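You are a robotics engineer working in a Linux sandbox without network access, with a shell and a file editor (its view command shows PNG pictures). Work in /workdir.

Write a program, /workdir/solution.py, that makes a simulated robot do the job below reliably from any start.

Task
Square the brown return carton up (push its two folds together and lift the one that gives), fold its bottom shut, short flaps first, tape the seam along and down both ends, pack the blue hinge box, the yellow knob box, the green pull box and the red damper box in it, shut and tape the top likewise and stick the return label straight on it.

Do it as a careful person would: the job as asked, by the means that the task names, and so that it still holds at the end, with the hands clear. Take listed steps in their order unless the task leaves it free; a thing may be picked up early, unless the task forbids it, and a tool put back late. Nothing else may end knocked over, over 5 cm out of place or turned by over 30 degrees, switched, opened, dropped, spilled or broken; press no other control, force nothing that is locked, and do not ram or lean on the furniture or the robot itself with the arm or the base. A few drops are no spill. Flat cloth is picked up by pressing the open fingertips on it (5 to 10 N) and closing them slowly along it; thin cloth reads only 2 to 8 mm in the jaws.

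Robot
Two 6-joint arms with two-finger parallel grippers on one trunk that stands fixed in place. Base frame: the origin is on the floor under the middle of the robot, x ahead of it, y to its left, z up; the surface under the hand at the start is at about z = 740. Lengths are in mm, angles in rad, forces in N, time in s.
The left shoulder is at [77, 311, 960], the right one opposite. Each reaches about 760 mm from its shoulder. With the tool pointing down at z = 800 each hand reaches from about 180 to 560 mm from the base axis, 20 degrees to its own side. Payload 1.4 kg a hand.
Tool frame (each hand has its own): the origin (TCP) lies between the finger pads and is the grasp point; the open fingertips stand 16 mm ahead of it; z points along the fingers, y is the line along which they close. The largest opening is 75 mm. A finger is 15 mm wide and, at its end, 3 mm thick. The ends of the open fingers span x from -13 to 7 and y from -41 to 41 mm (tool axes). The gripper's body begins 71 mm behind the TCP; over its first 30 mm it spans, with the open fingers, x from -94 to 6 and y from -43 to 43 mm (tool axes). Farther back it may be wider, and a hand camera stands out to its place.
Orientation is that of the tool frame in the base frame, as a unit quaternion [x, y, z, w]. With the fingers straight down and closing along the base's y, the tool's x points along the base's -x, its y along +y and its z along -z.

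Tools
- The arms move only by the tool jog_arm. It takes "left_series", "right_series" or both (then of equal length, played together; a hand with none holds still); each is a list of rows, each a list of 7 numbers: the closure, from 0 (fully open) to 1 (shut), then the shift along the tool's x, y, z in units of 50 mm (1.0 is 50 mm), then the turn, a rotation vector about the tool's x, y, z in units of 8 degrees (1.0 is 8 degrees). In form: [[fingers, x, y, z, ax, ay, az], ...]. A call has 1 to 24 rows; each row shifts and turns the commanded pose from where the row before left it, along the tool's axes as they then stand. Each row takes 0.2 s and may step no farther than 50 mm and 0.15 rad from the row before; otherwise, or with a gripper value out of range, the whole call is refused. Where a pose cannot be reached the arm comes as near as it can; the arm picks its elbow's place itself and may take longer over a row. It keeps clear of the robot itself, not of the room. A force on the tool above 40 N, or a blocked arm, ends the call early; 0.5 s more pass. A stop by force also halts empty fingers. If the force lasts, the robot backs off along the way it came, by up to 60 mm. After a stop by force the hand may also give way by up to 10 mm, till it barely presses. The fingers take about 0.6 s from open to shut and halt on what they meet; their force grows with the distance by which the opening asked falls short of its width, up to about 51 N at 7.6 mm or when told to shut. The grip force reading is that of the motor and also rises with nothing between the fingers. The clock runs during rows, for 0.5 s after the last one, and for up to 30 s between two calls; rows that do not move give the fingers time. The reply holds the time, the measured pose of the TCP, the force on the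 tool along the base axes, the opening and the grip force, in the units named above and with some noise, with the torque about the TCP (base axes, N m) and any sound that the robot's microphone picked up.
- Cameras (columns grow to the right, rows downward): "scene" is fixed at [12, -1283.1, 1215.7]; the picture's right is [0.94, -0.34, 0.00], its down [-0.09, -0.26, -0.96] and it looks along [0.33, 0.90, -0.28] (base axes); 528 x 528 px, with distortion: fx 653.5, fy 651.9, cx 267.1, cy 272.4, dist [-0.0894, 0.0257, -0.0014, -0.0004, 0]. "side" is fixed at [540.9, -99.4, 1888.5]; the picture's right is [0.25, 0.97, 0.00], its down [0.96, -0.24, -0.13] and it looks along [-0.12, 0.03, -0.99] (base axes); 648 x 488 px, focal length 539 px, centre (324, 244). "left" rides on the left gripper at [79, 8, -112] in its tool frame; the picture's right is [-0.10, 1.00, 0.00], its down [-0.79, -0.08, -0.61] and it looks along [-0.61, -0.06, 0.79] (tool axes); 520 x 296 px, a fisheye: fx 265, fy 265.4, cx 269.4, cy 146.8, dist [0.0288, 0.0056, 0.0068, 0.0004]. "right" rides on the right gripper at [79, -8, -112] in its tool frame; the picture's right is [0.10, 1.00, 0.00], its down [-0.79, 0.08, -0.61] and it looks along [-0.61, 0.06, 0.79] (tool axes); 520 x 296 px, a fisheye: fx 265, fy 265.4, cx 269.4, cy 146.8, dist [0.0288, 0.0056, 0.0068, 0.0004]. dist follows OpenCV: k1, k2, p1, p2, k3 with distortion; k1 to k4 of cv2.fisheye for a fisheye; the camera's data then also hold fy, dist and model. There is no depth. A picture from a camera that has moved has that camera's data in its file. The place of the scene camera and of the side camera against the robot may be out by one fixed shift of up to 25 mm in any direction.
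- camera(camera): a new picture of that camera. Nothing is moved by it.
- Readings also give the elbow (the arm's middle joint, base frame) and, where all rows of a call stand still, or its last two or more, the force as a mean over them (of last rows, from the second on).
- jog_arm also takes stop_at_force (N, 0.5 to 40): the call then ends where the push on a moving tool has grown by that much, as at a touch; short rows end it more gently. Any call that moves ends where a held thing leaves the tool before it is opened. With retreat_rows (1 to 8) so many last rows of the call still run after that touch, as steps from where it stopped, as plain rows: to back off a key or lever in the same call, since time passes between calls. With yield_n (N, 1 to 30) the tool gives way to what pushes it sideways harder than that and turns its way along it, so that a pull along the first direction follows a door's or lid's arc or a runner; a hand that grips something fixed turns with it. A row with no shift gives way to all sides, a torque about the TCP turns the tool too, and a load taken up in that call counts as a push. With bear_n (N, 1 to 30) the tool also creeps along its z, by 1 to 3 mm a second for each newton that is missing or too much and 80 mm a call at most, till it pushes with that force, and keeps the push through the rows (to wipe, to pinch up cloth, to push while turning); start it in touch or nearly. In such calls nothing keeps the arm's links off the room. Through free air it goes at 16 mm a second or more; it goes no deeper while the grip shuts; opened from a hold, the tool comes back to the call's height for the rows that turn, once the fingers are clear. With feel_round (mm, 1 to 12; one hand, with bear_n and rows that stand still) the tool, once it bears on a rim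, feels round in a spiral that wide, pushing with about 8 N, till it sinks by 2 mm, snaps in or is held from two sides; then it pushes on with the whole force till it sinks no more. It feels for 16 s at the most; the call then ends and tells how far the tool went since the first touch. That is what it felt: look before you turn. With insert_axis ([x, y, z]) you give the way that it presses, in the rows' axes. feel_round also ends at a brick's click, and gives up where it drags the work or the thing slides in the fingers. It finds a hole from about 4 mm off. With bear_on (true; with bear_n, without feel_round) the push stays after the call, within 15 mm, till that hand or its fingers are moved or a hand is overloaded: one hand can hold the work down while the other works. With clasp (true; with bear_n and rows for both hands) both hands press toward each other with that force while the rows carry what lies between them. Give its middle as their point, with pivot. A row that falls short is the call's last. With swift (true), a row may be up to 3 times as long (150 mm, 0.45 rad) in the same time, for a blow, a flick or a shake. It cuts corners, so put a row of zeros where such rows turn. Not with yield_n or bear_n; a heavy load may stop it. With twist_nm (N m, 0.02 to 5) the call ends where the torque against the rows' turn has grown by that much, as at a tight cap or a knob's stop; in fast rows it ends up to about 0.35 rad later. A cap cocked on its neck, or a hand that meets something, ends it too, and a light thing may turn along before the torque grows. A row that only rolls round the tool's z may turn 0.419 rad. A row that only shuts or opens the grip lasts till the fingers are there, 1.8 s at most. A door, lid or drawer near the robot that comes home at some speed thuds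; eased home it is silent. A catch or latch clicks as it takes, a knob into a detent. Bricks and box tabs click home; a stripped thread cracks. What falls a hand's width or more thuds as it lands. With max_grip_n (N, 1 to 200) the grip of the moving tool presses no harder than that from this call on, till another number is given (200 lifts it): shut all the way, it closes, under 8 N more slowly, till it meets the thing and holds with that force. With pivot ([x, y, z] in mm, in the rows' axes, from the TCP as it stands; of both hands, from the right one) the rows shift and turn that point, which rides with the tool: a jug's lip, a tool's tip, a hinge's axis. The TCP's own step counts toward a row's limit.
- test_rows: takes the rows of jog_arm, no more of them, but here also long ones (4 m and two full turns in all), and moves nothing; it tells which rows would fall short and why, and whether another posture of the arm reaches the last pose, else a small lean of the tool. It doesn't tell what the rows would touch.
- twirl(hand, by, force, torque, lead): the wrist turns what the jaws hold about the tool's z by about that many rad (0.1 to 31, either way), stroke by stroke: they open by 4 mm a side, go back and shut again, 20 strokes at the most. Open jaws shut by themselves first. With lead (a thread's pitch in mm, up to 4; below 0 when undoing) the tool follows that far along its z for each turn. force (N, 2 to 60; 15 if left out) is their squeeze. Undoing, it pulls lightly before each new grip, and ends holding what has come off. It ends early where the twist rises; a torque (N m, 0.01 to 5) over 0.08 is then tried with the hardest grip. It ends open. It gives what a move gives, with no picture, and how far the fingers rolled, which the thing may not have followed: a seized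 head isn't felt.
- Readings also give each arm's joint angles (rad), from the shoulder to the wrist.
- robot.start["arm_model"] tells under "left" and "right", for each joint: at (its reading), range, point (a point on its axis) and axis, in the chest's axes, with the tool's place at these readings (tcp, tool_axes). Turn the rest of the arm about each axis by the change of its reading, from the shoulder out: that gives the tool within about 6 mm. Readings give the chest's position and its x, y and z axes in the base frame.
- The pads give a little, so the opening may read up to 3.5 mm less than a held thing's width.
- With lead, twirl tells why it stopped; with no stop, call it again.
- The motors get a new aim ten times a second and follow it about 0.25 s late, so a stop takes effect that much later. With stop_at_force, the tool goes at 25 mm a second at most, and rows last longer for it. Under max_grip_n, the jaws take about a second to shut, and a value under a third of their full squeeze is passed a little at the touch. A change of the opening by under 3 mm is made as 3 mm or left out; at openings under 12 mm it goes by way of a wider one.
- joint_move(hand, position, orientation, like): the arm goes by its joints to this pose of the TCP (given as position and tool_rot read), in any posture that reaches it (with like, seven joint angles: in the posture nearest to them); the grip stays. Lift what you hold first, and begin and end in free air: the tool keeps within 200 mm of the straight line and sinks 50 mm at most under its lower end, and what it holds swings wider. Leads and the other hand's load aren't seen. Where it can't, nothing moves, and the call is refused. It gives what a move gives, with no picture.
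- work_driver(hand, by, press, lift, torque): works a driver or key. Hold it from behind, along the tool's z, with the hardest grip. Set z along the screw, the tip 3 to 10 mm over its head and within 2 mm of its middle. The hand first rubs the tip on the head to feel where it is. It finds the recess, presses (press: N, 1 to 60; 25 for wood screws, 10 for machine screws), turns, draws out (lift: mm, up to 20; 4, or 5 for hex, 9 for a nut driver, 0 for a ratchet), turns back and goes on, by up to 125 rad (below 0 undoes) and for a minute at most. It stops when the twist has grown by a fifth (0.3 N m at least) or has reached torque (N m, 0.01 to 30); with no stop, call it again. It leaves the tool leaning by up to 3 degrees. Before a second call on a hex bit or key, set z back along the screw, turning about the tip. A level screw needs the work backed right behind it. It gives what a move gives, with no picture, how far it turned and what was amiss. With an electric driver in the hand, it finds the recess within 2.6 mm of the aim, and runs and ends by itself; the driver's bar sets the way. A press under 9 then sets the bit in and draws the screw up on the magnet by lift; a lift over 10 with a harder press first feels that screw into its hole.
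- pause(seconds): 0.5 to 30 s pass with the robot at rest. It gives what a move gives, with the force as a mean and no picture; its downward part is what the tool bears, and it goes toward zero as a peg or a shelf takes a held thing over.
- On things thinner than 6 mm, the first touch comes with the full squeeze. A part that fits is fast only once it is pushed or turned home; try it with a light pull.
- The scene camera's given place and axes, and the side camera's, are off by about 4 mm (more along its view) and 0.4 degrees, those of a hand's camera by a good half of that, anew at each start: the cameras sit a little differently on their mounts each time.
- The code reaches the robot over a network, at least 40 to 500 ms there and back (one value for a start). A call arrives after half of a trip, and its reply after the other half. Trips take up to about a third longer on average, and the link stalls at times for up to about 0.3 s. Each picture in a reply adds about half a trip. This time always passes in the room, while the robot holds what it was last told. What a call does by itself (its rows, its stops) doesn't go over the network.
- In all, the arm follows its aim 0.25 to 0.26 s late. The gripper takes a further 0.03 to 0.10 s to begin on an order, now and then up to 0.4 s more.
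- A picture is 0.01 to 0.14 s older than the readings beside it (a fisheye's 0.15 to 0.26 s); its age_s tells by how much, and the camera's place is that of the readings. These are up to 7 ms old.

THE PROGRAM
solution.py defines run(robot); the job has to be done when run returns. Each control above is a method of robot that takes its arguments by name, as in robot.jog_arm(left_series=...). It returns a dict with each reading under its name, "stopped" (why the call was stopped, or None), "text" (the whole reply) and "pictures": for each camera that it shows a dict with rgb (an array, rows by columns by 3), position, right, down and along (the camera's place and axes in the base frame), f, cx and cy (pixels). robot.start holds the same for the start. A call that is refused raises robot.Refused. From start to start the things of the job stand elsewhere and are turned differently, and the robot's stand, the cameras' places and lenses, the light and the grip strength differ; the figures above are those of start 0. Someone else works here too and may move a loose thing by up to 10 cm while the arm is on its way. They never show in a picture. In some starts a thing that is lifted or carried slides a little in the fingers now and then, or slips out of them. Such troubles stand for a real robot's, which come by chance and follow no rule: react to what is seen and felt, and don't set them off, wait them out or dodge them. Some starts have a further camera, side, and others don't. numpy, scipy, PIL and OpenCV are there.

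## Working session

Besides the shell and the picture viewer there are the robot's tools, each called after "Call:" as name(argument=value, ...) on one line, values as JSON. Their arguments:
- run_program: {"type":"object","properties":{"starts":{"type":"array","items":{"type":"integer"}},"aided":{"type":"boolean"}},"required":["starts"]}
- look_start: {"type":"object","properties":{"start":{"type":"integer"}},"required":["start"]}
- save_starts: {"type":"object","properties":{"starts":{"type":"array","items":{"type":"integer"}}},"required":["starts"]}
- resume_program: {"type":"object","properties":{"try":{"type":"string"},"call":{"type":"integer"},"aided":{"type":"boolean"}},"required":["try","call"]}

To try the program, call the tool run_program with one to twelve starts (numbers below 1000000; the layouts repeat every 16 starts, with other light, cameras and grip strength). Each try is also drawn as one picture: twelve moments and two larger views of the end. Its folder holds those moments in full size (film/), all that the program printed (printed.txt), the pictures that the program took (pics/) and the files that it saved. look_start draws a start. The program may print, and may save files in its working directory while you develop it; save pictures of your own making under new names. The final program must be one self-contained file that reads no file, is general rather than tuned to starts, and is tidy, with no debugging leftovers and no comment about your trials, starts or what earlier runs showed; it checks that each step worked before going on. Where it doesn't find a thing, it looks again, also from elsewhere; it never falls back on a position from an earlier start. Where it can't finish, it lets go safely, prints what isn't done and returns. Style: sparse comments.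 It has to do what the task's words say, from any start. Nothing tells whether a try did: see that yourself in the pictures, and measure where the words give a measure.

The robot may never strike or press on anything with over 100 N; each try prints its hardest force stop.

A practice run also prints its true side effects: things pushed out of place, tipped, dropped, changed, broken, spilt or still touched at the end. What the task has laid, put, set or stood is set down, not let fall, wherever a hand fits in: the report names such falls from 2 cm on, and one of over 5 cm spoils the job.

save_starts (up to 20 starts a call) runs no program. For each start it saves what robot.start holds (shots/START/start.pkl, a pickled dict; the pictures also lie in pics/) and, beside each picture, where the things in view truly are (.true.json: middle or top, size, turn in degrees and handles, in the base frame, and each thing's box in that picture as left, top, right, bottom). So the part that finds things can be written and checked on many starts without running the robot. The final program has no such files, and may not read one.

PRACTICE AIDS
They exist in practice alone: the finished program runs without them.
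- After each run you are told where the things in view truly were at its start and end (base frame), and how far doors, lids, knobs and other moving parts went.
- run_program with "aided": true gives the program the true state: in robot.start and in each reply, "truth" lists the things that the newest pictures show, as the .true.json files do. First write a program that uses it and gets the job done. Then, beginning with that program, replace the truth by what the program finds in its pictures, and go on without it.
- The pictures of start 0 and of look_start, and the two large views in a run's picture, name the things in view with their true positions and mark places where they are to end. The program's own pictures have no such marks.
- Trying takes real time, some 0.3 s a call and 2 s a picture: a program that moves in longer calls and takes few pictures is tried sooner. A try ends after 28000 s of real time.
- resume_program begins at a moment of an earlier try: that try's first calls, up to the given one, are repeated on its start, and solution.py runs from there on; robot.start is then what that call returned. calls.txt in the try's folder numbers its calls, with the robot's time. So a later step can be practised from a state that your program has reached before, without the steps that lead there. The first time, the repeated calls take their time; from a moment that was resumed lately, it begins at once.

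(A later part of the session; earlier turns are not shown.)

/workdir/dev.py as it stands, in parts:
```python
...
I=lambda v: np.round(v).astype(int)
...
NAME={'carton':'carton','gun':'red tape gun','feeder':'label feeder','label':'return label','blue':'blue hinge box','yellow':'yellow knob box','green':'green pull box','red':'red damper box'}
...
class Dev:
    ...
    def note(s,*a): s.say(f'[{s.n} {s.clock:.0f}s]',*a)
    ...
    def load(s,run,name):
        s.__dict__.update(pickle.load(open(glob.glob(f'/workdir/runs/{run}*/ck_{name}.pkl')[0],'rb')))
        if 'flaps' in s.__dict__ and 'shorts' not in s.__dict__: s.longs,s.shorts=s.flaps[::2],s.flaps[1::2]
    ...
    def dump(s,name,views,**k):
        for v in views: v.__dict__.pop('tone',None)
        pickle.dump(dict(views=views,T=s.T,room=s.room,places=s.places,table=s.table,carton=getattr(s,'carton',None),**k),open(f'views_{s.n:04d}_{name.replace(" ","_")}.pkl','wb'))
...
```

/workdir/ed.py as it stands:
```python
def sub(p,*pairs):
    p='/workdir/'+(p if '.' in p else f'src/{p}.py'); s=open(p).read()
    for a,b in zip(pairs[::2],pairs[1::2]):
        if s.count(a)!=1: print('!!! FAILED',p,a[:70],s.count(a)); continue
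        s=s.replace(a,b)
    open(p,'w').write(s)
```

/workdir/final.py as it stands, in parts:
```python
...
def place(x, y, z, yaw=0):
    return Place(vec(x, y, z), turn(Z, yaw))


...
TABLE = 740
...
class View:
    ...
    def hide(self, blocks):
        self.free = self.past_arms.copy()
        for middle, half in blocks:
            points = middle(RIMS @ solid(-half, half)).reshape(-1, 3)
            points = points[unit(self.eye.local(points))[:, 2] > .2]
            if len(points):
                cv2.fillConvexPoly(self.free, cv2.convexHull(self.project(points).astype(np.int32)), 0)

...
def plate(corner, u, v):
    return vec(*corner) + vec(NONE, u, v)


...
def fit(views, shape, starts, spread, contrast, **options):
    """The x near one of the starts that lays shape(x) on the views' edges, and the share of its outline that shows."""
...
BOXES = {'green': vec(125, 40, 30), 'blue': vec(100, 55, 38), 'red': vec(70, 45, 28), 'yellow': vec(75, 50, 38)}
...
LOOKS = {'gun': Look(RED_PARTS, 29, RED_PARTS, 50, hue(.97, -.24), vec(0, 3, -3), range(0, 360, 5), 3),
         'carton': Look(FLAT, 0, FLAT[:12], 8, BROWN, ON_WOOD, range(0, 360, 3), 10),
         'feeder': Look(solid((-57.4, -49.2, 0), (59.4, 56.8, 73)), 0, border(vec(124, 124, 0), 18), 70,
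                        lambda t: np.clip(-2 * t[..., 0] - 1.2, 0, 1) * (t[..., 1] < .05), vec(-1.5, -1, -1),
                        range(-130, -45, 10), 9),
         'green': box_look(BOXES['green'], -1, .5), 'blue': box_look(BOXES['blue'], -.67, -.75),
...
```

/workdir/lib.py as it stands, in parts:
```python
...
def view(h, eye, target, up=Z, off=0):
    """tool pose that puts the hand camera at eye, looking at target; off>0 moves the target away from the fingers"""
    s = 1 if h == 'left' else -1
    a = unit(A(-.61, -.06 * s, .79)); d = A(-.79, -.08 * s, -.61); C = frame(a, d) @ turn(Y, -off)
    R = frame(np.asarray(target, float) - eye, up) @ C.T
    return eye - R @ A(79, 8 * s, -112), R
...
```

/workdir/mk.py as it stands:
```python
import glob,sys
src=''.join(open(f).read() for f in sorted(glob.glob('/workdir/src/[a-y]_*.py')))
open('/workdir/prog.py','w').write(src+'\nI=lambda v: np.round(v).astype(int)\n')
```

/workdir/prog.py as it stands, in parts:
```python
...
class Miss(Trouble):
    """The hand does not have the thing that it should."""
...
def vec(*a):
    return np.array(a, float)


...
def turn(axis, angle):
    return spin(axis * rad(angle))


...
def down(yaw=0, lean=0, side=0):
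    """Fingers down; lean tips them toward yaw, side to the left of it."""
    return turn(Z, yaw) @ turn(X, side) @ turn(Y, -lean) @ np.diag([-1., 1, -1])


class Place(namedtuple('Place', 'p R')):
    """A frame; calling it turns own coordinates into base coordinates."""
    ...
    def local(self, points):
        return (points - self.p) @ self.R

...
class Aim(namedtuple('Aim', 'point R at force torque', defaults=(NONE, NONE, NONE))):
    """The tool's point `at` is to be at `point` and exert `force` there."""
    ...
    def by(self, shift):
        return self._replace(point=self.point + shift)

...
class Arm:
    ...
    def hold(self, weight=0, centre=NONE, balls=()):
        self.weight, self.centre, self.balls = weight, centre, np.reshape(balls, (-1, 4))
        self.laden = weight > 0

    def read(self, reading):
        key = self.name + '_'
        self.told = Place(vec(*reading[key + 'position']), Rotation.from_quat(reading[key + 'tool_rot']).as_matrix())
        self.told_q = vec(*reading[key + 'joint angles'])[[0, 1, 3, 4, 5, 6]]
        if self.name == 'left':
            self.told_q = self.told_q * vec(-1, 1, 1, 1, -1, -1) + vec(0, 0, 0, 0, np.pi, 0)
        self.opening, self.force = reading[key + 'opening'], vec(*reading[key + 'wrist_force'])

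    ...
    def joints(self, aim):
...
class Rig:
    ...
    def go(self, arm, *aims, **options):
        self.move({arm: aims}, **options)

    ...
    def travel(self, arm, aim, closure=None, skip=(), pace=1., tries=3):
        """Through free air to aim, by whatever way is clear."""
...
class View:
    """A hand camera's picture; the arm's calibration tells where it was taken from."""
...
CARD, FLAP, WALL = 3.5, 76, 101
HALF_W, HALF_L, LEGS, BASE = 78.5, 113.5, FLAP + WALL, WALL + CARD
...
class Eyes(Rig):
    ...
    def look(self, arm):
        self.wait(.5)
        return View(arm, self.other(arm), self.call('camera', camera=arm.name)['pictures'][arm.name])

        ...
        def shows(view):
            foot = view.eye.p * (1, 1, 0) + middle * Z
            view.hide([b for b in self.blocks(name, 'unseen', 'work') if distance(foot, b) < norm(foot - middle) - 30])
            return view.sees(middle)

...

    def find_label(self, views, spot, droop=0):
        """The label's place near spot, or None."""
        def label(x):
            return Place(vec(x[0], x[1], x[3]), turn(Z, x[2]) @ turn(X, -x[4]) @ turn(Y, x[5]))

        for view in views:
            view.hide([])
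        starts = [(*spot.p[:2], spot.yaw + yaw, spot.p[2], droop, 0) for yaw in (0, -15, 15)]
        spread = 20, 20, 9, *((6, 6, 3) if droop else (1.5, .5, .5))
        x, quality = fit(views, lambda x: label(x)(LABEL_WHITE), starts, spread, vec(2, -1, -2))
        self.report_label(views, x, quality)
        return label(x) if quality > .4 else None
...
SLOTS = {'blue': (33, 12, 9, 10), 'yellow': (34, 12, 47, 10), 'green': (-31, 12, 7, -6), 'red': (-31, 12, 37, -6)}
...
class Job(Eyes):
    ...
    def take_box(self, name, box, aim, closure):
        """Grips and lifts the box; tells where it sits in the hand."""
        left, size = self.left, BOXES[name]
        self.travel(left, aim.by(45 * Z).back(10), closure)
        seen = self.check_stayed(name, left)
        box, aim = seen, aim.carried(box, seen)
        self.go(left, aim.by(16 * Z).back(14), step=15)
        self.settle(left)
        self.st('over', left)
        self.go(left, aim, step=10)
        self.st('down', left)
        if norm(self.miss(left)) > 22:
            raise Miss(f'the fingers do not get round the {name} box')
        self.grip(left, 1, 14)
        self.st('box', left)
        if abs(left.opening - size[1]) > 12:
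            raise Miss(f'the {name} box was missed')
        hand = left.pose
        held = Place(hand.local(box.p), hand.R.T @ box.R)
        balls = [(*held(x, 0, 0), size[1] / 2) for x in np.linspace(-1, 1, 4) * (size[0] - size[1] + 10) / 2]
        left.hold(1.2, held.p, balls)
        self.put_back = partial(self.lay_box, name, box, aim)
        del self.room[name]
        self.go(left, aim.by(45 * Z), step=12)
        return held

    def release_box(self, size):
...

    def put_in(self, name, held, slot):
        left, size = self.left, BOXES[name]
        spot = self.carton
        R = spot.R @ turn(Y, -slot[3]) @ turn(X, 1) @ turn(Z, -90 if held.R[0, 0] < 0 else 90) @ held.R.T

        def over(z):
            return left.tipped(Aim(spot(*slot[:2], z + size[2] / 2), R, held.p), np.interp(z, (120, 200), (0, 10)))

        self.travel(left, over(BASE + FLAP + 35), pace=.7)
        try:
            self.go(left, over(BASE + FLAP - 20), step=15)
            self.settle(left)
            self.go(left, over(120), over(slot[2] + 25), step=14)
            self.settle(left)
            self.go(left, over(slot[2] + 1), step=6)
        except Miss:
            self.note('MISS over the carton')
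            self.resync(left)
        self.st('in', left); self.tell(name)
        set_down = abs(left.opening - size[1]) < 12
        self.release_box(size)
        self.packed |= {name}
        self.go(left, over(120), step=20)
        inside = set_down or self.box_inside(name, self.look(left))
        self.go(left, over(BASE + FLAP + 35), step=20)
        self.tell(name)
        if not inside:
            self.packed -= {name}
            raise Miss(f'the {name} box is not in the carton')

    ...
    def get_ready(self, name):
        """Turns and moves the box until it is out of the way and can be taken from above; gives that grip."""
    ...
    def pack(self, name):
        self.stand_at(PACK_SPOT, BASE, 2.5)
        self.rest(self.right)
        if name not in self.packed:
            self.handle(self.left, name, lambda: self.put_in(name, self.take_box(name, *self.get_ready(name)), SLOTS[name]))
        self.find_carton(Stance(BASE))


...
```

Call:
resume_program(try="114_start72", call=784, aided=true)

```text
start 72: the program ran to its end; ended at 1387 s after 2 calls; force stops 0; side effects: rc pulls is still touched; picture: runs/117_start72/film.png
truly, at the start (base frame, mm): brown return carton middle [334.0, 90.0, 742.0], turned -95.0 degrees; blue hinge box middle [233.0, 290.0, 759.0], turned 31.0 degrees; brown return carton inside top [289.0, 93.0, 818.0], turned -95.0 degrees; yellow knob box middle [366.0, 355.0, 759.0], turned 124.0 degrees; green pull box middle [541.0, 288.0, 755.0], turned 21.0 degrees; red damper box middle [639.0, 393.0, 754.0], turned -53.0 degrees; return label middle [466.0, -446.0, 815.0], turned -100.0 degrees; brown return carton back bottom flap middle [233.0, -52.0, 751.0], turned to 0.0 degrees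 (shut 90.0, open 0.0); brown return carton back wall middle [321.0, -60.0, 751.0], turned to 178.0 degrees (shut 90.0, open 0.0); brown return carton front bottom flap middle [245.0, 97.0, 742.0], turned to 0.0 degrees (shut 90.0, open 0.0); brown return carton back top flap middle [410.0, -67.0, 751.0], turned to 0.0 degrees (shut 90.0, open 0.0); brown return carton left bottom flap middle [252.0, 132.0, 748.0], turned to 0.0 degrees (shut 90.0, open 0.0); brown return carton left wall middle [337.0, 125.0, 748.0], turned to 2.0 degrees (shut 90.0, open 0.0); brown return carton front top flap middle [422.0, 82.0, 742.0], turned to 0.0 degrees (shut 90.0, open 0.0); brown return carton left top flap middle [421.0, 117.0, 748.0], turned to 0.0 degrees (shut 90.0, open 0.0); red tape gun middle [411.0, -288.0, 769.0], turned -2.0 degrees
truly, at the end (base frame, mm): brown return carton middle [487.0, 42.0, 792.0], turned -81.0 degrees; blue hinge box middle [441.0, 47.0, 767.0], turned -82.0 degrees; brown return carton inside top [411.0, 31.0, 748.0], turned -81.0 degrees; yellow knob box middle [444.0, 49.0, 805.0], turned -82.0 degrees; green pull box middle [367.0, 100.0, 957.0], turned -82.0 degrees; red damper box middle [443.0, 402.0, 754.0], turned 14.0 degrees; return label middle [466.0, -446.0, 815.0], turned -100.0 degrees; brown return carton back top flap middle [335.0, 22.0, 881.0], turned to 1.1 degrees (shut 90.0, open 0.0); brown return carton left top flap middle [394.0, 144.0, 877.0], turned to -1.5 degrees (shut 90.0, open 0.0); brown return carton front top flap middle [487.0, 42.0, 881.0], turned to -0.9 degrees (shut 90.0, open 0.0); brown return carton right top flap middle [427.0, -79.0, 877.0], turned to -0.0 degrees (shut 90.0, open 0.0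); brown return carton back wall middle [334.0, 22.0, 792.0], turned to 89.2 degrees (shut 90.0, open 0.0); brown return carton left wall middle [394.0, 143.0, 792.0], turned to 90.8 degrees (shut 90.0, open 0.0); brown return carton right wall middle [427.0, -79.0, 792.0], turned to 90.8 degrees (shut 90.0, open 0.0); red tape gun middle [310.0, -399.0, 769.0], turned -80.0 degrees; brown return carton back bottom flap middle [372.0, 27.0, 742.0], turned to 90.4 degrees (shut 90.0, open 0.0)
truly, parts that move: brown return carton back bottom flap turns from 90 (shut) to 0 (open) degrees: 0 at the start, -11 to 90.6 on the way, 90.4 at the end; brown return carton back wall turns from 90 (shut) to 0 (open) degrees: 178 at the start, 45.3 to 178 on the way, 89.2 at the end; brown return carton front bottom flap turns from 90 (shut) to 0 (open) degrees: 0 at the start, -1.1 to 90.6 on the way, 90.4 at the end; brown return carton back top flap turns from 90 (shut) to 0 (open) degrees: 0 at the start, -0.3 to 3.8 on the way, 1.1 at the end; brown return carton left bottom flap turns from 90 (shut) to 0 (open) degrees: 0 at the start, 0 to 154 on the way, 90.1 at the end; brown return carton left wall turns from 90 (shut) to 0 (open) degrees: 2 at the start, 2 to 134.7 on the way, 90.8 at the end; brown return carton front top flap turns from 90 (shut) to 0 (open) degrees: 0 at the start, -8.7 to 7.9 on the way, -0.9 at the end; brown return carton left top flap turns from 90 (shut) to 0 (open) degrees: 0 at the start, -1.9 to 0 on the way, -1.5 at the end
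clock: 1385.1
left_position: [376.0, 49.2, 968.3]
left_tool_rot: [0.637, 0.769, -0.051, 0.02]
left_wrist_force: [2.8, -1.8, -1.0]
left_torque: [-0.09, 0.02, 0.03]
left_opening: 39.2
left_gripper_force: 13.7
left_joint angles: [0.698, 0.646, 0.0, 1.004, 1.452, 
{'name': 'green pull box', 'centre': [367.0, 100.0, 957.0], 'size': [125.0, 40.0, 30.0], 'yaw': -82.0, 'tilt': 6, 'foot_top_z': [935.0, 979.0]}
```

```bash
cd /workdir; cp final.py solution.py; ls runs/117_start72 runs/11[567]_start72/pics; cat src/c_rig.py
```

```text
runs/115_start72/pics:
904_left.json
904_left.png
905_scene.json
905_scene.png

runs/116_start72/pics:
851_left.json
851_left.png
852_scene.json
852_scene.png

runs/117_start72:
calls.txt
film
film.png
pics
printed.txt
probe.pkl
solution.py

runs/117_start72/pics:
845_left.json
845_left.png
class Rig:
    """Moves the arms in true coordinates, round what is known of the room."""

    def __init__(self, robot):
        self.robot = robot
        self.arms = self.left, self.right = Arm('left', robot.start), Arm('right', robot.start)
        self.random = np.random.default_rng(0)
        chest = place(*robot.start['chest position'])
        self.room = {'robot': [chest.block((-150, -440, -190), (160, 440, -102)),
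                               chest.block((-85, -40, -100), (-5, 40, 700))],
                     'table': [chest.block((160, -900, -400), (1200, 900, TABLE - chest.p[2]))]}

    def other(self, arm):
        return self.right if arm is self.left else self.left

    def call(self, control, **args):
        try:
            reply = getattr(self.robot, control)(**args)
        except self.robot.Refused as refusal:
            raise Trouble(f'{control} was refused: {refusal}')
        if 'left_position' in reply:
            for arm in self.arms:
                arm.read(reply)
        return reply

    def wait(self, seconds):
        self.call('pause', seconds=seconds)

    def resync(self, arm):
        """After a stop the motors' aim is not known; this sets it to where the arm is."""
        for goal in [Place(arm.told.p + up * vec(.5, 0, 1), arm.told.R) for up in (0, 25, 60)]:
            with suppress(Trouble):
                if arm.adrift:
                    self.call('joint_move', hand=arm.name, position=goal.p.tolist(),
                              orientation=Rotation.from_matrix(goal.R).as_quat().tolist())
                    arm.sent, arm.adrift = goal, False

    @staticmethod
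    def add_row(series, goal):
        """Adds a row toward the goal to each arm's series; tells whether it gets there."""
        steps = {arm: np.r_[arm.sent.local(to.p) / 50, deg(rotvec(arm.sent.R.T @ to.R)) / 8] for arm, to in goal.items()}
        n = int(max(max(norm(step[:3]) / .98, norm(step[3:]) / 1.06) for step in steps.values())) + 1
        for arm, step in steps.items():
            series[arm].append(arm.row(step / n))
        return n == 1

    def play(self, paths, **options):
        """Runs one list of aims for each arm in step with each other."""
        goals = [{arm: arm.command(path[min(i, len(path) - 1)]) for arm, path in paths.items()}
                 for i in range(max(map(len, paths.values())))]
        before = {arm: arm.sent for arm in self.arms}
        while goals:
            series, owed = {arm: [] for arm in goals[0]}, [goals]
            while goals and len(owed) < 24:
                goals = goals[self.add_row(series, goals[0]):]
                owed.append(goals)
            eased = {arm: arm.eased() for arm in series}
            if any(eased[arm] is not arm.sent for arm in series):
                self.add_row(series, eased)
            reply = self.call('jog_arm', **{arm.name + '_series': rows for arm, rows in series.items()}, **options)
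            for arm in self.arms:
                if reply['stopped'] or any(k.startswith(arm.name) and 'out of reach' in k for k in reply):
                    arm.sent, arm.adrift = arm.sent if arm.weight and not reply['stopped'] else arm.told, True
            if reply['stopped']:
                let_go = re.search(r'row (\d+) \((\w+) hand\): the held thing left', reply['stopped'])
                if let_go and not getattr(self, let_go[2]).laden:
                    for arm in self.arms:
                        self.resync(arm)
                    goals = [{**before, **goal} for goal in owed[int(let_go[1]) - 1]]
                    continue
                for arm in self.arms:
                    arm.rebase()
                raise (Miss if let_go else Trouble)(reply['stopped'])

    def move(self, paths, step=40, swing=7.5, **options):
        """Straight lines through the aims; several arms reach their aims together."""
        rows = {arm: [] for arm in paths}
        for i in range(max(map(len, paths.values()))):
            legs = {arm: between((rows[arm] or [arm.aim])[-1], path[min(i, len(path) - 1)], step, swing)
                    for arm, path in paths.items()}
            n = max(map(len, legs.values()))
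            for arm, leg in legs.items():
                rows[arm] += between((rows[arm] or [arm.aim])[-1], leg[-1], step, swing, n)
        self.play(rows, **options)

    def go(self, arm, *aims, **options):
        self.move({arm: aims}, **options)

    def grip(self, arm, closure, force=200):
        arm.closure = closure
        self.play({arm: [arm.aim]}, max_grip_n=force)

    def miss(self, arm):
        return arm.aim.point - arm.pose(arm.aim.at)

    def settle(self, *arms):
        """Takes up the joints' slack in free air."""
        for _ in range(2):
            off = [arm for arm in arms if norm(self.miss(arm)) > 1.2]
            for arm in off:
                e = arm.aim_q - arm.q
                more = np.where(e * arm.play > 0, arm.play + e / BACKLASH, np.sign(e) * .8)
                arm.play = np.clip(np.where(np.abs(e) < rad(.08), arm.play, more), -4, 4)
            if off:
                self.play({arm: [arm.aim] for arm in off})

    def follow(self, paths, free=False, gain=.6, most=12):
        """Aim by aim, with a pull that grows against the miss; if free, only across the aim's force."""
        for i in range(max(map(len, paths.values()))):
            aims = {arm: path[min(i, len(path) - 1)] for arm, path in paths.items()}
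            across = {arm: np.linalg.svd([aim.force])[2][1:] if free and aim.force.any() else np.eye(3)
                      for arm, aim in aims.items()}
            pull = {arm: axes.T @ axes @ arm.pull for arm, axes in across.items()}
            self.play({arm: [aim.push(aim.force + pull[arm], aim.torque)] for arm, aim in aims.items()})
            for arm, axes in across.items():
                give = axes @ arm.compliance(arm.aim.point) @ axes.T + .3 * np.eye(len(axes))
                force = pull[arm] + gain * axes.T @ np.linalg.solve(give, axes @ self.miss(arm))
                arm.pull = force * min(1, most / (norm(force) + 1e-9))

    def gaps(self, arm, q, closure=None, skip=(), partner=None):
        """Room left between each ball of the arm and each obstacle; partner lists the other arm's aims."""
        centres, radii = arm.body(q, closure)
        gaps = [distance(centres, block) for name, blocks in self.room.items() if name not in skip for block in blocks]
        shoulder = norm(centres - arm.base, axis=-1) - 65
        shoulder[..., :2] = 1000
        gaps.append(shoulder)
        other = self.other(arm)
        for posture in [other.q] if partner is None else map(other.joints, partner):
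            balls, size = other.body(posture)
            gaps.append((cdist(centres.reshape(-1, 3), balls) - size).min(1).reshape(centres.shape[:-1]))
        return np.stack(gaps, -1) - radii[:, None]

    def ease(self, arm, aims, closure=None, skip=(), partner=(), tips=True):
        """Above 0 where all aims are in reach and clear; larger is more comfortable."""
        q = np.array([arm.joints(aim) for aim in aims])
        leeway = arm.leeway(q).min()
        if leeway < 0:
            return leeway - 100
        gaps = self.gaps(arm, q, closure, skip, partner)
        return min(2 * leeway, (gaps if tips else np.delete(gaps, FINGER_ENDS, 1)).min())

    def freedom(self, arm, *aims):
        """Above 0 where the elbow is bent enough to be steady, and the robot lets the hand come so near itself."""
        q = np.array([arm.joints(aim) for aim in aims]) - arm.offset
        centres, radii = arm.body(q, 0)
        gaps = np.minimum(distance(centres, self.room['robot'][0]) - 28, norm(centres - arm.base, axis=-1) - 77) - radii
        return min(deg(q[:, 2]).min() - 44, gaps[:, HAND].min())

    def route(self, arm, goal, skip):
        ends = np.array([arm.q, goal])
        for margin, count in ((22, 0), (22, 120), (8, 300)):
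            need = self.gaps(arm, ends, skip=skip).min(0)
            need = np.minimum(need, np.r_[[margin] * (need.shape[1] - 1), margin + 25]) - 3

            def clear(q):
                return (self.gaps(arm, q, skip=skip) > need).all((-1, -2))

            nodes = [arm.joints(Aim(*arm.chain(q)[:2]).back(back).by(up * Z))
                     for q in ends for back, up in product((0, 50, 110), (0, 60, 140))]
            spread = self.random.choice([.1, .25, .5], (count, 1)) * vec(1, .7, .7, 1.2, 1.2, 1)
            mixed = ends[0] + np.clip(self.random.uniform(-.4, 1.4, (count, 1)), 0, 1) * (goal - ends[0])
            nodes = np.vstack([nodes, mixed + spread * self.random.normal(size=(count, 6))])
            nodes = np.vstack([ends, nodes[(arm.leeway(nodes) > 2) & clear(nodes)]])
            path = shortest(nodes, vec(2, 2, 1.5, 1, 1, .7) / .07, clear)
            if path is not None:
                return path
        raise Trouble(f'the {arm.name} arm finds no free way')

    def travel(self, arm, aim, closure=None, skip=(), pace=1., tries=3):
        """Through free air to aim, by whatever way is clear."""
        if arm.reach(aim) < -2:
            raise Trouble(f'a place is out of the {arm.name} arm\'s reach')
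        if arm.adrift:
            arm.rebase()
            self.resync(arm)
        arm.closure, arm.pull = arm.closure if closure is None else closure, NONE
        path, rows = self.route(arm, arm.joints(aim), skip), []
        for a, b in zip(path, path[1:]):
            c = arm.chain(np.linspace(a, b, 21))
            rate = max(norm(np.diff(c.p, axis=0), axis=1).max() / 46,
                       norm(np.diff(c.R, axis=0), axis=(1, 2)).max() / .195, np.abs(b - a).max() / 5)
            c = arm.chain(np.linspace(a, b, int(20 * rate / pace) + 2))
            rows += [Aim(p, R) for p, R in zip(c.p, c.R)][0 if rows else 1:]
        try:
            self.play({arm: rows[:-1] + [aim]})
            if arm.adrift:
                raise Trouble(f'the {arm.name} arm falls short')
        except Trouble as trouble:
            if isinstance(trouble, Miss) or tries == 1 or norm(arm.force) > 15:
                raise
            self.travel(arm, aim, closure, skip, pace / 2, tries - 1)
```

```bash
cd /workdir; python3 - <<'E'
import cv2,numpy as np
fs=['runs/114_start72/pics/835_left.png','runs/117_start72/pics/845_left.png','runs/116_start72/pics/851_left.png','runs/115_start72/pics/904_left.png']
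ims=[cv2.resize(cv2.imread(f),None,fx=1.6,fy=1.6,interpolation=cv2.INTER_CUBIC) for f in fs]
cv2.imwrite('v/a.png',np.vstack([np.hstack(ims[:2]),np.hstack(ims[2:])]))
E
cat src/b_arm.py; cat dev.py
```

```text
# ---------------------------------------------------------------- the arms

UPPER, FORE, WRIST, CRANK = 264, 252.2, 74.1, rad(13.76)
ROLL_POINT = vec(-44, 0, -166.3)
RANGE = rad(vec([-148, 173], [-88, 118], [2, 175], [-88, 88], [2, 178], [-118, 118]))
STIFFNESS = vec(80, 80, 80, 10, 10, 10)
BACKLASH = rad(vec(.25, .45, .52, .45, .45, .43))
FLEX = rad(vec(0, .04, .04, .33, .6, 0))
TIP = vec(0, 0, 15)
OPENING = 75
HAND, FINGER_ENDS, FINGERS = slice(10, None), slice(10, 16), range(10, 20)
TABLE = 740

Chain = namedtuple('Chain', 'p R points axes')


class Arm:
    def __init__(self, name, reading):
        self.name, self.sign = name, 1 if name == 'left' else -1
        self.base = vec(*reading['chest position']) + vec(60, 300 * self.sign, 0)
        self.lens = vec(79, 8 * self.sign, -112)
        self.closure, self.adrift, self.pull = 0., False, NONE
        self.tune(np.zeros(21))
        self.hold()
        self.read(reading)
        self.rebase()

    def tune(self, faults):
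        self.faults = faults
        self.offset, self.mount, self.optics, tilt, shift = np.split(faults, (6, 12, 16, 18))
        self.seat = Place(self.base + shift, spin(np.r_[tilt, 0]))

    def hold(self, weight=0, centre=NONE, balls=()):
        self.weight, self.centre, self.balls = weight, centre, np.reshape(balls, (-1, 4))
        self.laden = weight > 0

    def read(self, reading):
        key = self.name + '_'
        self.told = Place(vec(*reading[key + 'position']), Rotation.from_quat(reading[key + 'tool_rot']).as_matrix())
        self.told_q = vec(*reading[key + 'joint angles'])[[0, 1, 3, 4, 5, 6]]
        if self.name == 'left':
            self.told_q = self.told_q * vec(-1, 1, 1, 1, -1, -1) + vec(0, 0, 0, 0, np.pi, 0)
        self.opening, self.force = reading[key + 'opening'], vec(*reading[key + 'wrist_force'])

    def rebase(self):
        self.sent, self.aim, self.aim_q, self.play = self.told, Aim(*self.pose), self.q, np.zeros(6)

    def chain(self, q, told=False):
        seat = Place(self.base, np.eye(3)) if told else self.seat
        q, (ahead, left, up) = np.moveaxis(q, -1, 0)[..., None], seat.R.T
        out, across = np.cos(q[0]) * ahead + np.sin(q[0]) * left, np.cos(q[0]) * left - np.sin(q[0]) * ahead
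        upper, fore, wrist = (np.sin(a) * out + np.cos(a) * up for a in (q[1], q[1] + q[2] - CRANK, q[1] + q[2] + q[3]))
        points = np.cumsum([seat.p + 0 * out, 20 * out, UPPER * upper, FORE * fore, WRIST * wrist, 0 * out], 0)
        below = np.cross(across, wrist)
        z, flank = np.sin(q[4]) * wrist + np.cos(q[4]) * across, np.sin(q[4]) * across - np.cos(q[4]) * wrist
        R = np.stack([np.cos(q[5]) * below + np.sin(q[5]) * flank, np.cos(q[5]) * flank - np.sin(q[5]) * below, z], -1)
        axes = np.stack([up + 0 * out, across, across, across, below, z], -2)
        return Chain(points[5] - R @ ROLL_POINT, R, np.moveaxis(points, 0, -2), axes)

    def joints(self, aim):
        w = self.seat.local(aim.tcp + aim.R @ ROLL_POINT)
        q0 = np.arctan2(w[1], w[0])
        c, s = np.cos(q0), np.sin(q0)
        L = vec([c, s, 0], [-s, c, 0], [0, 0, 1]) @ self.seat.R.T @ aim.R
        pitch = np.arctan2(-L[2, 2], L[0, 2])
        out, up = np.hypot(w[0], w[1]) - 20 - WRIST * np.cos(pitch), w[2] + WRIST * np.sin(pitch)
        d = np.hypot(out, up)
        lift, bend = np.arccos(np.clip([(d ** 2 + UPPER ** 2 - FORE ** 2) / (2 * d * UPPER),
                                        (d ** 2 - UPPER ** 2 - FORE ** 2) / (2 * UPPER * FORE)], -1, 1))
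        q1, q2 = np.arctan2(out, up) - lift, bend + CRANK
        below = vec(-np.sin(pitch), 0, -np.cos(pitch)) @ L
        return vec(q0, q1, q2, wrap(pitch + np.pi / 2 - q1 - q2, 2 * np.pi), np.arccos(np.clip(L[1, 2], -1, 1)),
                   np.arctan2(-below[1], below[0]))

    def leeway(self, q):
        """Degrees left to a joint's end, a straight elbow or a locked wrist."""
        q = q - self.offset
        limits = RANGE + rad(vec([0, 0], [0, 0], [20, 0], [0, 0], [6, -6], [0, 0]))
        return deg(np.minimum(q - limits[:, 0], limits[:, 1] - q)).min(-1)

    def reach(self, *aims):
        return min(self.leeway(self.joints(a)) for a in aims)

    def levers(self, chain, point):
        return np.cross(chain.axes, point - chain.points)

    def bearing(self, chain):
        return self.levers(chain, chain.p + chain.R @ self.centre)[:, 2] * self.weight / 1000

    def give(self, chain, aim):
        """How far the joints yield to the load and the aim's force."""
        levers = self.levers(chain, chain.p + chain.R @ aim.at)
        return (levers @ aim.force / 1000 + chain.axes @ aim.torque + self.bearing(chain)) / STIFFNESS

    def lead(self, aim):
        q = self.joints(aim)
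        return q - self.error(q) + self.give(self.chain(q), aim)

    def eased(self):
        """The motors' pose with a long lead shortened by what the joints' friction bears; the arm stays put."""
        q = self.joints(Aim(*self.sent))
        chain = self.chain(q)
        up = self.levers(chain, chain.p)[:, 2]
        lead, soft = self.give(chain, self.aim) @ up, up / STIFFNESS
        if self.weight < GUN_WEIGHT or abs(lead) < 41:
            return self.sent
        return Place(*self.chain(q - 22 * np.sign(lead) * soft / (soft @ up))[:2])

    def row(self, step):
        self.sent = Place(self.sent(step[:3] * 50), self.sent.R @ spin(rad(step[3:] * 8)))
        return [self.closure, *step.tolist()]

    def error(self, q):
        """True joint angles minus the motors' readings."""
        c = self.chain(q)
        links = [((c.points[1] + c.points[2]) / 2, 13.7, 1), ((c.points[2] + c.points[3]) / 2, 9.8, 2),
                 (c.points[4], 4.9, 3), (c.p + c.R @ vec(-45, 0, -100), 8.8, 5)]
        own = sum(self.levers(c, p)[:, 2] * weight * (np.arange(6) <= last) for p, weight, last in links) / 1000
        return self.offset - FLEX * (own + self.bearing(c))

    @property
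    def q(self):
        return self.told_q + self.error(self.told_q)

    @property
    def pose(self):
        told, true = self.chain(self.told_q, True), self.chain(self.q)
        return Place(self.told.p + true.p - told.p, true.R @ told.R.T @ self.told.R)

    def command(self, aim):
        """The motors' pose that brings the soft, slack arm to aim."""
        q = self.joints(aim)
        change = q - self.aim_q
        most = np.maximum(1, np.abs(self.play) - np.abs(change) / rad(3))
        self.play = np.clip(self.play + change / rad(.25), -most, most)
        self.aim, self.aim_q = aim, q
        q = self.lead(aim) + BACKLASH * self.play
        return Place(*self.chain(np.clip(q, RANGE[:, 0] + .005, RANGE[:, 1] - .005), True)[:2])

    def compliance(self, point):
        levers = self.levers(self.chain(self.aim_q), point)
        return levers.T @ (levers / STIFFNESS[:, None]) / 1000

    def tipped(self, aim, angle):
        """The aim with the tool tipped away from the shoulder, which spares the wrist."""
        return aim._replace(R=turn(turn(Z, heading(aim.point - self.base)) @ Y, -angle) @ aim.R)

    def gaze(self, target, way, R):
        """The aim that has target that far from the camera, in the free part of its picture."""
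        return Aim(target, R, self.lens + way * vec(-.45, -.045 * self.sign, .89))

    def body(self, q, closure=None):
        """Centres and radii of balls that cover the arm and what it holds."""
        gap = OPENING / 2 * (1 - (self.closure if closure is None else closure))
        finger = [(0, 2, 10, 6), (-3, 3, -4, 10), (-10, 4, -24, 15), (-8, 6, -52, 15), (-34, 6, -52, 18)]
        hand = [(x, s * min(gap + y, 44 - r), z, r) for x, y, z, r in finger for s in (-1, 1)]
        hand += [(x, y, -92, 22) for x in (-15, -44, -73) for y in (-30, 0, 30)]
        hand += [(-44, 0, -128, 38), (-44, 0, -170, 42), (15, 0, -122, 14), (45, 0, -124, 14), (*self.lens - 9 * Z, 22)]
        hand = np.vstack([hand, self.balls])
        c = self.chain(q)
        shoulder, elbow, wrist = (c.points[..., i, :] for i in (1, 2, 3))
        fore = unit(wrist - elbow)
        top = np.cross(fore, c.axes[..., 1, :])
        links = [(shoulder + t * (elbow - shoulder), r) for t, r in ((.4, 36), (.7, 36), (1, 48))]
        links += [(elbow + a * fore + b * top, r) for a, b, r in ((10, 55, 48), (80, 40, 40), (135, 28, 32),
                                                                  (190, 15, 36), (FORE, 0, 42))]
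        links += [(c.points[..., 4, :] - a * c.axes[..., 4, :], r) for a, r in ((0, 42), (60, 38))]
        centres = c.p[..., None, :] + hand[:, :3] @ np.swapaxes(c.R, -1, -2)
        return np.concatenate([np.stack([p for p, _ in links], -2), centres], -2), np.r_[[r for _, r in links], hand[:, 3]]


"""Development harness: logging, checkpoints, truth."""
import sys,pickle,os,glob,time,traceback
sys.path.insert(0,'/workdir')
import prog
from prog import *
np.set_printoptions(precision=1,suppress=True,linewidth=200)
I=lambda v: np.round(v).astype(int)
CAL={12:[-1.1,.14,.6,.95,-1.82,.4, .1,-.1,1.1,1.2,1.3,-4.8]}
STD=[h+'_'+k for h in ('left','right') for k in ('position','tool_rot','wrist_force','torque','opening','gripper_force','joint angles','elbow')]+['stopped','clock','chest position','chest axes','text','pictures','truth','sound']
NAME={'carton':'carton','gun':'red tape gun','feeder':'label feeder','label':'return label','blue':'blue hinge box','yellow':'yellow knob box','green':'green pull box','red':'red damper box'}
def shell_truth(T,h,lying):
    m=(T['carton']['centre']+T['back wall']['centre'])/2; yaw=wrap(T['carton']['yaw']+90,180); c=place(*m[:2],0,yaw)
    if lying: c=Place(c(-(76-(h-101))/2,0,0),c.R)
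    end='bottom' if h==LEGS else 'top'; A=[]
    for side in (FAR,LEFT,NEAR,RIGHT):
        dirn=c.R@turn(Z,side)@X
        if lying: A.append(0); continue
        k=max((k for k in T if k.endswith(end+' flap')),key=lambda k:(T[k]['centre']-m)@dirn); A.append(T[k]['now'])
    o=c.local(T['back wall']['centre'])-c.local(T['carton']['centre']); o=o*np.sign(o[2 if lying else 0])
    return np.r_[c.p[:2],yaw,deg(np.arcsin(np.clip(o[1]/153.5,-1,1))),A]
class Dev:
    n=0; W=place(0,0,0);  quiet=False; clock=0; keep=False
    def say(s,*a):
        with open('log.txt','a') as f: print(*a,file=f)
    def note(s,*a): s.say(f'[{s.n} {s.clock:.0f}s]',*a)
    def call(s,control,**args):
        r=super().call(control,**args); s.n+=1; s.clock=r.get('clock',s.clock); s.take(r)
        if control=='camera' and s.keep:
            c=dict(r['pictures'][args['camera']]); c.update(cam=args['camera'],n=s.n,truth=r.get('truth'))
            pickle.dump(c,open(f'shot_{s.n:04d}_{c["cam"]}.pkl','wb'))
        extra=[f'{k[:70]}: {str(v)[:110]}' for k,v in r.items() if k not in STD and not any(w in k for w in ('allow a turn','taken','mean force','stops so far','stopped in')) and control!='camera']
        if extra or r.get('stopped'): s.note(r.get('stopped') or '',*extra)
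        if r.get('stopped') and 'held thing' not in r['stopped'] or 'thud' in str(r.get('heard')):
            for a in s.arms: a.name in str(r.get("stopped")) and s.note("  at",a.name[0],I(deg(a.q)),'p',I(a.pose.p),'told',I(a.told.p),'sent',I(a.sent.p),'F',I(a.force),'o',round(a.opening))
            if s.T: s.tell()
        return r
    def take(s,r):
        if not hasattr(s,'T'): s.T={}
        for t in r.get('truth') or []:
            t=dict(t)
            for k in ('centre','top','pivot','handles'):
                if k in t: t[k]=s.W(np.array(t[k],float))
            if 'yaw' in t: t['yaw']=round(t['yaw']+s.W.yaw,1)
            s.T[t['name'].replace('brown return ','').replace('carton ','')]=t
    def st(s,tag,*arms):
        for a in arms: s.note(tag,a.name[0],I(a.pose(a.aim.at)),'miss',I(s.miss(a)),I(deg(rotvec(a.aim.R@a.pose.R.T))),'F',I(a.force),'o',round(a.opening))
    def tell(s,*names,cam='scene',tag=''):
        if not s.T: return
        if cam: s.keep=True; s.call('camera',camera=cam); s.keep=False
        c=s.T['carton']; o=f"{tag} carton {I(c['centre'])} yaw {c['yaw']:.0f} tilt {c['tilt']} |"
        for n,t in sorted(s.T.items()):
            if 'now' in t and n!='back wall' and abs(t['now'])>.9: o+=' '+''.join(w[0] for w in n.split()[:2])+' %.0f'%t['now']
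        for n in names:
            n=next((k for k in s.T if k.startswith(n+' ') and k.endswith('box')),n)
            if n in s.T: o+=f" | {n} {I(s.T[n]['centre'])} {s.T[n].get('yaw')} {s.T[n].get('tilt')}"
        s.note(o)
    def save(s,name):
        s.wait(.5); d={k:v for k,v in s.__dict__.items() if k not in ('robot','put_back')}
        pickle.dump(d,open(f'ck_{name}.pkl','wb')); s.note('CHECKPOINT',name)
    def load(s,run,name):
        s.__dict__.update(pickle.load(open(glob.glob(f'/workdir/runs/{run}*/ck_{name}.pkl')[0],'rb')))
        if 'flaps' in s.__dict__ and 'shorts' not in s.__dict__: s.longs,s.shorts=s.flaps[::2],s.flaps[1::2]
    def align(s):
        if not s.T: return
        ns=['carton',*BOXES]; A=np.array([s.places[n].p[:2] for n in ns]); B=np.array([s.T[NAME[n]]['centre'][:2] for n in ns])
        k=norm(A-B,axis=1)<30; A,B=A[k],B[k]
        a,b=A-A.mean(0),B-B.mean(0); th=deg(np.arctan2(np.sum(b[:,0]*a[:,1]-b[:,1]*a[:,0]),np.sum(a*b)))
        s.W=Place(np.r_[A.mean(0),0]-turn(Z,th)@np.r_[B.mean(0),0],turn(Z,th)); T=list(s.T.values()); s.take(dict(truth=T))
        s.note('survey',I(s.W.p),round(th,1),*[f'{n} {s.err(n,s.places[n])} q{q*100:.0f}' for n,q in zip(LOOKS,s.qualities)])
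    def err(s,n,spot):
        t=s.T.get(NAME[n])
        return I(np.r_[(spot.p-t['centre'])[:2],wrap(spot.yaw-t['yaw'],180 if n in BOXES else 360)]) if t else ''
    def report(s,name,views,spot,q):
        s.note('found',name,I(np.r_[spot.p[:2],spot.yaw]),'err',s.err(name.split()[0],spot),f'q{q*100:.0f}'); s.dump(name,views)
    def report_shell(s,views,x,q,h,lying,shorts,longs):
        s.note('shell',I(x),'err',I(x-shell_truth(s.T,h,lying)) if 'back wall' in s.T else '',f'q{q*100:.0f}')
        s.dump('lying' if lying else 'rim',views,height=h,short=shorts[0],long=longs[0],shorts=shorts,longs=longs,x=x,q=q)
    def report_label(s,views,x,q):
        s.note('label',I(x),'err',s.err('label',place(x[0],x[1],0,x[2])),f'q{q*100:.0f}'); s.dump('label',views,x=x)
    def dump(s,name,views,**k):
        for v in views: v.__dict__.pop('tone',None)
        pickle.dump(dict(views=views,T=s.T,room=s.room,places=s.places,table=s.table,carton=getattr(s,'carton',None),**k),open(f'views_{s.n:04d}_{name.replace(" ","_")}.pkl','wb'))
def guard(job,f):
    try: f(job)
    except Exception: job.note(traceback.format_exc()[-900:])
```

View /workdir/v/a.png

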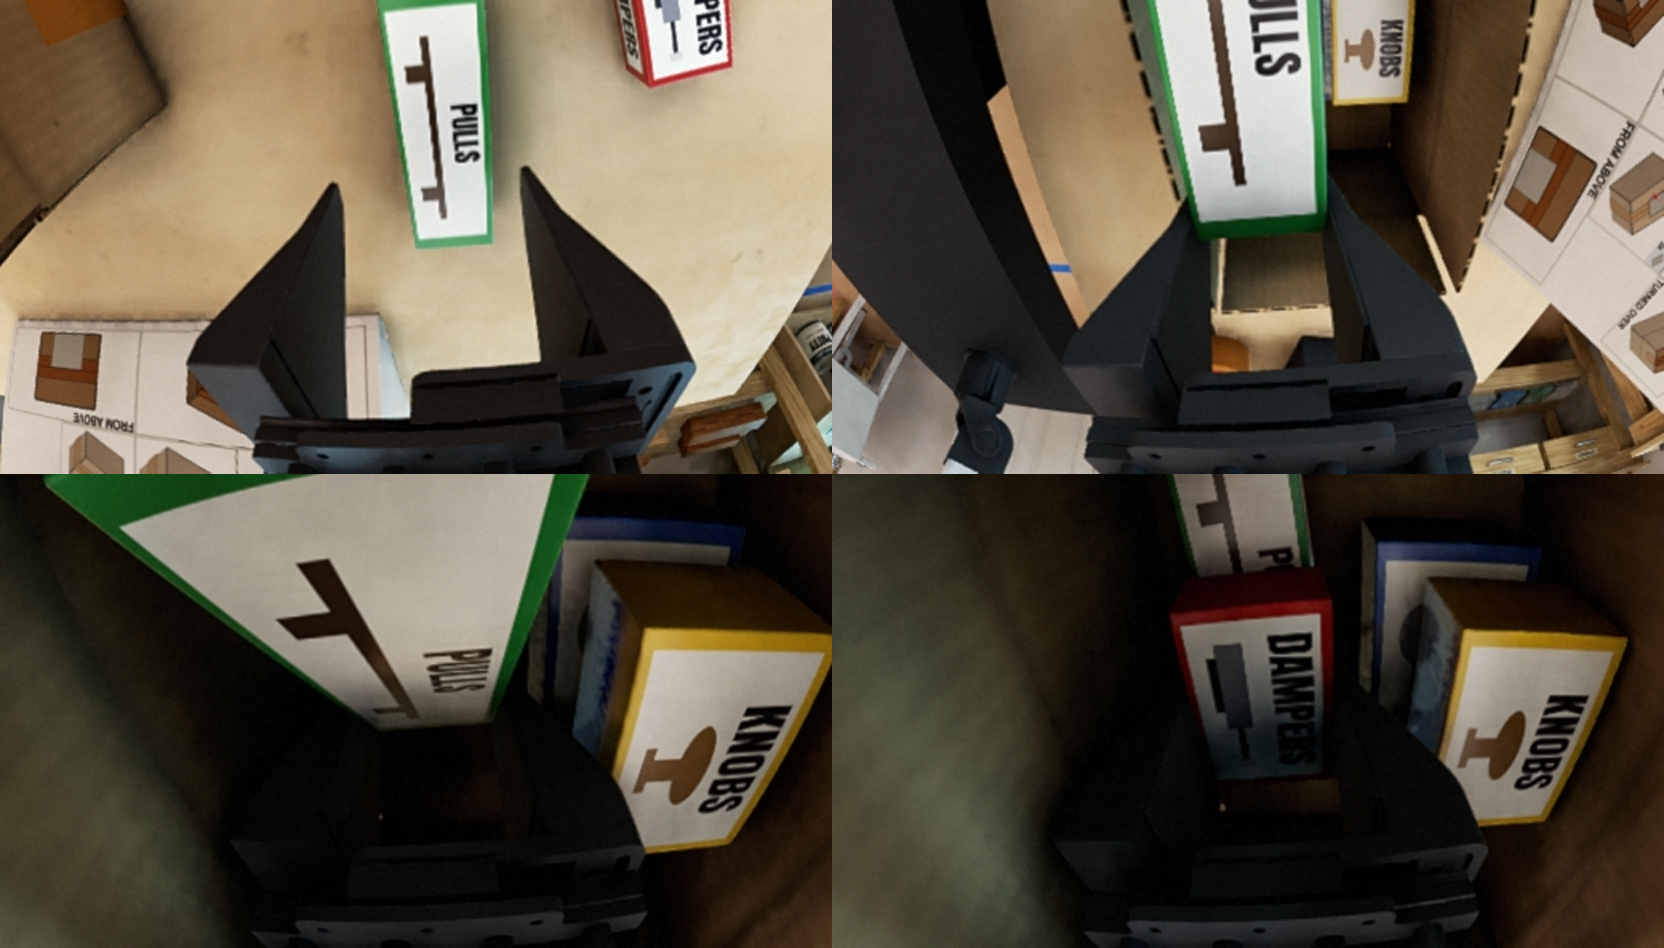

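```bash
cd /workdir; cp -r src src_114; cp final.py final_114.py
cat > t36.py <<'E'
from dev import *
# measure the white face of the boxes in hover pictures
res={n:[] for n in BOXES}
for n in BOXES:
    for f in sorted(glob.glob(f'runs/11[0-3]*/views_*_{n}_hover.pkl'))[:14]:
        d=pickle.load(open(f,'rb')); v=d['views'][0]; v.hide([]); L,W,H=BOXES[n]; old=d['places'][n]
        x,q=fit([v],lambda x: place(x[0],x[1],TABLE+H/2,x[2])(LOOKS[n].plates),[(*old.p[:2],old.yaw)],(10,10,8),LOOKS[n].contrast)
        if q<.6: continue
        b=place(x[0],x[1],TABLE+H,x[2])
        y,q2=fit([v],lambda y: b(plate((y[0]-L/2,y[1]-W/2,0),(L-2*y[0])*X,(W-2*y[1])*Y)[None])+y[2]*Z*.01,[(5,4,0)],(4,3,.1),-LOOKS[n].contrast/2)
        res[n].append((*y[:2],q2))
    a=np.array(res[n]); print(n,BOXES[n],len(a),np.round(np.median(a,0),2).tolist(),np.round(a.std(0),2).tolist())
E
python3 t36.py; sed -n 1,75p src/a_geom.py
```

```text
green [125.  40.  30.] 1 [8.1, 2.67, 0.75] [0.0, 0.0, 0.0]
blue [100.  55.  38.] 1 [5.4, 3.39, 0.74] [0.0, 0.0, 0.0]
red [70. 45. 28.] 1 [3.59, 2.81, 0.89] [0.0, 0.0, 0.0]
yellow [75. 50. 38.] 1 [3.89, 3.27, 0.83] [0.0, 0.0, 0.0]
"""Sets up, packs, tapes and labels the return carton. Lengths in mm, angles in degrees unless they are joints."""
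import re
from collections import namedtuple
from contextlib import suppress
from functools import cached_property, partial
from heapq import heappop, heappush
from itertools import combinations, islice, product

import cv2
import numpy as np
from scipy.sparse import csr_matrix
from scipy.spatial.distance import cdist
from scipy.spatial.transform import Rotation

X, Y, Z = np.eye(3)
NONE = np.zeros(3)
rad, deg, norm = np.radians, np.degrees, np.linalg.norm


class Trouble(Exception):
    """A step did not go as planned."""


class Miss(Trouble):
    """The hand does not have the thing that it should."""


# ---------------------------------------------------------------- geometry

def vec(*a):
    return np.array(a, float)


def unit(v):
    return v / (norm(v, axis=-1, keepdims=True) + 1e-12)


def sin(a):
    return np.sin(rad(a))


def cos(a):
    return np.cos(rad(a))


def wrap(a, period=360):
    return (a + period / 2) % period - period / 2


def heading(v):
    return deg(np.arctan2(v[1], v[0]))


def spin(v):
    return Rotation.from_rotvec(v).as_matrix()


def turn(axis, angle):
    return spin(axis * rad(angle))


def rotvec(R):
    return Rotation.from_matrix(R).as_rotvec()


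def frame(z, x):
    z = unit(z)
    x = unit(x - z * (z @ x))
    return np.c_[x, np.cross(z, x), z]


def down(yaw=0, lean=0, side=0):
    """Fingers down; lean tips them toward yaw, side to the left of it."""
    return turn(Z, yaw) @ turn(X, side) @ turn(Y, -lean) @ np.diag([-1., 1, -1])
```

```bash
cd /workdir; cat ed.py; python3 - <<'E'
from ed import sub
sub('j_pack','''        balls = [(*held(x, 0, 0), size[1] / 2) for x in np.linspace(-1, 1, 4) * (size[0] - size[1] + 10) / 2]
        left.hold(1.2, held.p, balls)
        self.put_back = partial(self.lay_box, name, box, aim)
        del self.room[name]
        self.go(left, aim.by(45 * Z), step=12)
        return held
''','''        self.carry_box(name, box, aim, held)
        del self.room[name]
        self.go(left, aim.by(45 * Z), step=12)
        return held

    def carry_box(self, name, box, aim, held, slide=0):
        length, width, _ = BOXES[name]
        balls = [(*held(slide + x, 0, 0), width / 2) for x in np.linspace(-1, 1, 4) * (length - width + 10) / 2]
        self.left.hold(1.2, held(slide, 0, 0), balls)
        self.put_back = partial(self.lay_box, name, box, aim.by(-slide * box.R @ X))
''')
sub('j_pack','''    def put_in(self, name, held, slot):
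        left, size = self.left, BOXES[name]
        spot = self.carton
''','''    def put_in(self, name):
        left, size, slot, spot = self.left, BOXES[name], SLOTS[name], self.carton
        box, grip, closure = self.get_ready(name)
        held = self.take_box(name, box, grip, closure)
''')
sub('j_pack','''        self.travel(left, over(BASE + FLAP + 35), pace=.7)
        try:
''','''        self.travel(left, over(BASE + FLAP + 35), pace=.7)
        slide = self.box_slide(name, held, self.look(left))
        if abs(slide) > 15:
            self.carry_box(name, box, grip, held, slide)
            self.put_back()
            raise Miss(f'the {name} box has slid in the fingers')
        try:
''')
sub('j_pack','''lambda: self.put_in(name, self.take_box(name, *self.get_ready(name)), SLOTS[name]))''','''lambda: self.put_in(name))''')
sub('g_eyes','''    def find_label(self, views, spot, droop=0):''','''    def box_slide(self, name, held, view):
        """How far the box has slid lengthwise from held, its place in the hand, as its white face shows."""
        size, hand = BOXES[name], view.arm.pose
        face = plate(size * (-.44, -.44, .5), .88 * size * X, .88 * size * Y)[None]
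        x, quality = fit([view], lambda x: hand(held(Place(vec(x[0], x[3], x[1]), turn(Y, x[2]))(face))),
                         [(x, 0, 0, 0) for x in np.linspace(-.5, .5, 7) * size[0]], (12, 8, 12, 2), -LOOKS[name].contrast / 2)
        self.report_slide(name, held, view, x, quality)
        return x[0] if quality > .55 else 0

    def find_label(self, views, spot, droop=0):''')
s=open('dev.py').read()
s=s.replace("    def report_label(s,views,x,q):","""    def report_slide(s,name,held,view,x,q):
        t=s.T.get(NAME[name]); hand=view.arm.pose
        s.note('slide',name,I(x),'true',I(held.local(hand.local(t['centre']))) if t else '',f'q{q*100:.0f}'); s.dump('slide_'+name,[view],held=held,hand=hand)
    def report_label(s,views,x,q):""")
open('dev.py','w').write(s)
E
cat mk_final.py | head -40; python3 mk.py; cat > t37.py <<'E'
from dev import *
r=pickle.load(open('runs/117_start72/probe.pkl','rb')); print([k for k in r][:8])
st=pickle.load(open(glob.glob('shots/*/start.pkl')[0],'rb'))
class J(Dev,Job):
    def report_slide(s,n,h,v,x,q): print(x,q)
class R: start=st
j=J(R)
pic=r['pictures']['left']
if 'left_position' in r:
    for a in j.arms: a.read(r)
else:
    j.left.told=Place(vec(376.0,49.2,968.3),Rotation.from_quat([0.637,0.769,-0.051,0.02]).as_matrix()); j.left.opening=39.2; j.left.told_q=j.left.joints(Aim(*j.left.told))
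v=View(j.left,j.right,pic)
for flip in (0,180):
    held=Place(vec(0,0,15-5),down(flip).T)
    t=time.time(); print(j.box_slide('green',held,v),time.time()-t)
E
python3 t37.py
```

```text
def sub(p,*pairs):
    p='/workdir/'+(p if '.' in p else f'src/{p}.py'); s=open(p).read()
    for a,b in zip(pairs[::2],pairs[1::2]):
        if s.count(a)!=1: print('!!! FAILED',p,a[:70],s.count(a)); continue
        s=s.replace(a,b)
    open(p,'w').write(s)
import glob,re,sys,ast
src=''.join(open(f).read() for f in sorted(glob.glob('/workdir/src/[a-y]_*.py')))
dev=re.compile(r"\s*self\.(note|st|tell|dump|report|report_shell|report_label|qualities\.append)\(")
out=[l for l in src.split('\n') if not dev.match(l)]
src='\n'.join(out).replace('self.table, self.places, self.qualities = place(x, y, 0, yaw), {}, []','self.table, self.places = place(x, y, 0, yaw), {}')
src=src.replace("except Miss as miss:","except Miss:")
ast.parse(src); assert not re.search(r'\bI\(|scene',src)
open('/workdir/final.py','w').write(src)
['stopped', 'text', 'taken', 'truth', 'pictures']
[-60.8   4.3   0.8  -0.8] 0.820342590638177
-60.75693137030336 0.022101640701293945
[60.7  4.3 -0.8  0.8] 0.8197356104915241
60.74890872251303 0.015456914901733398
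```

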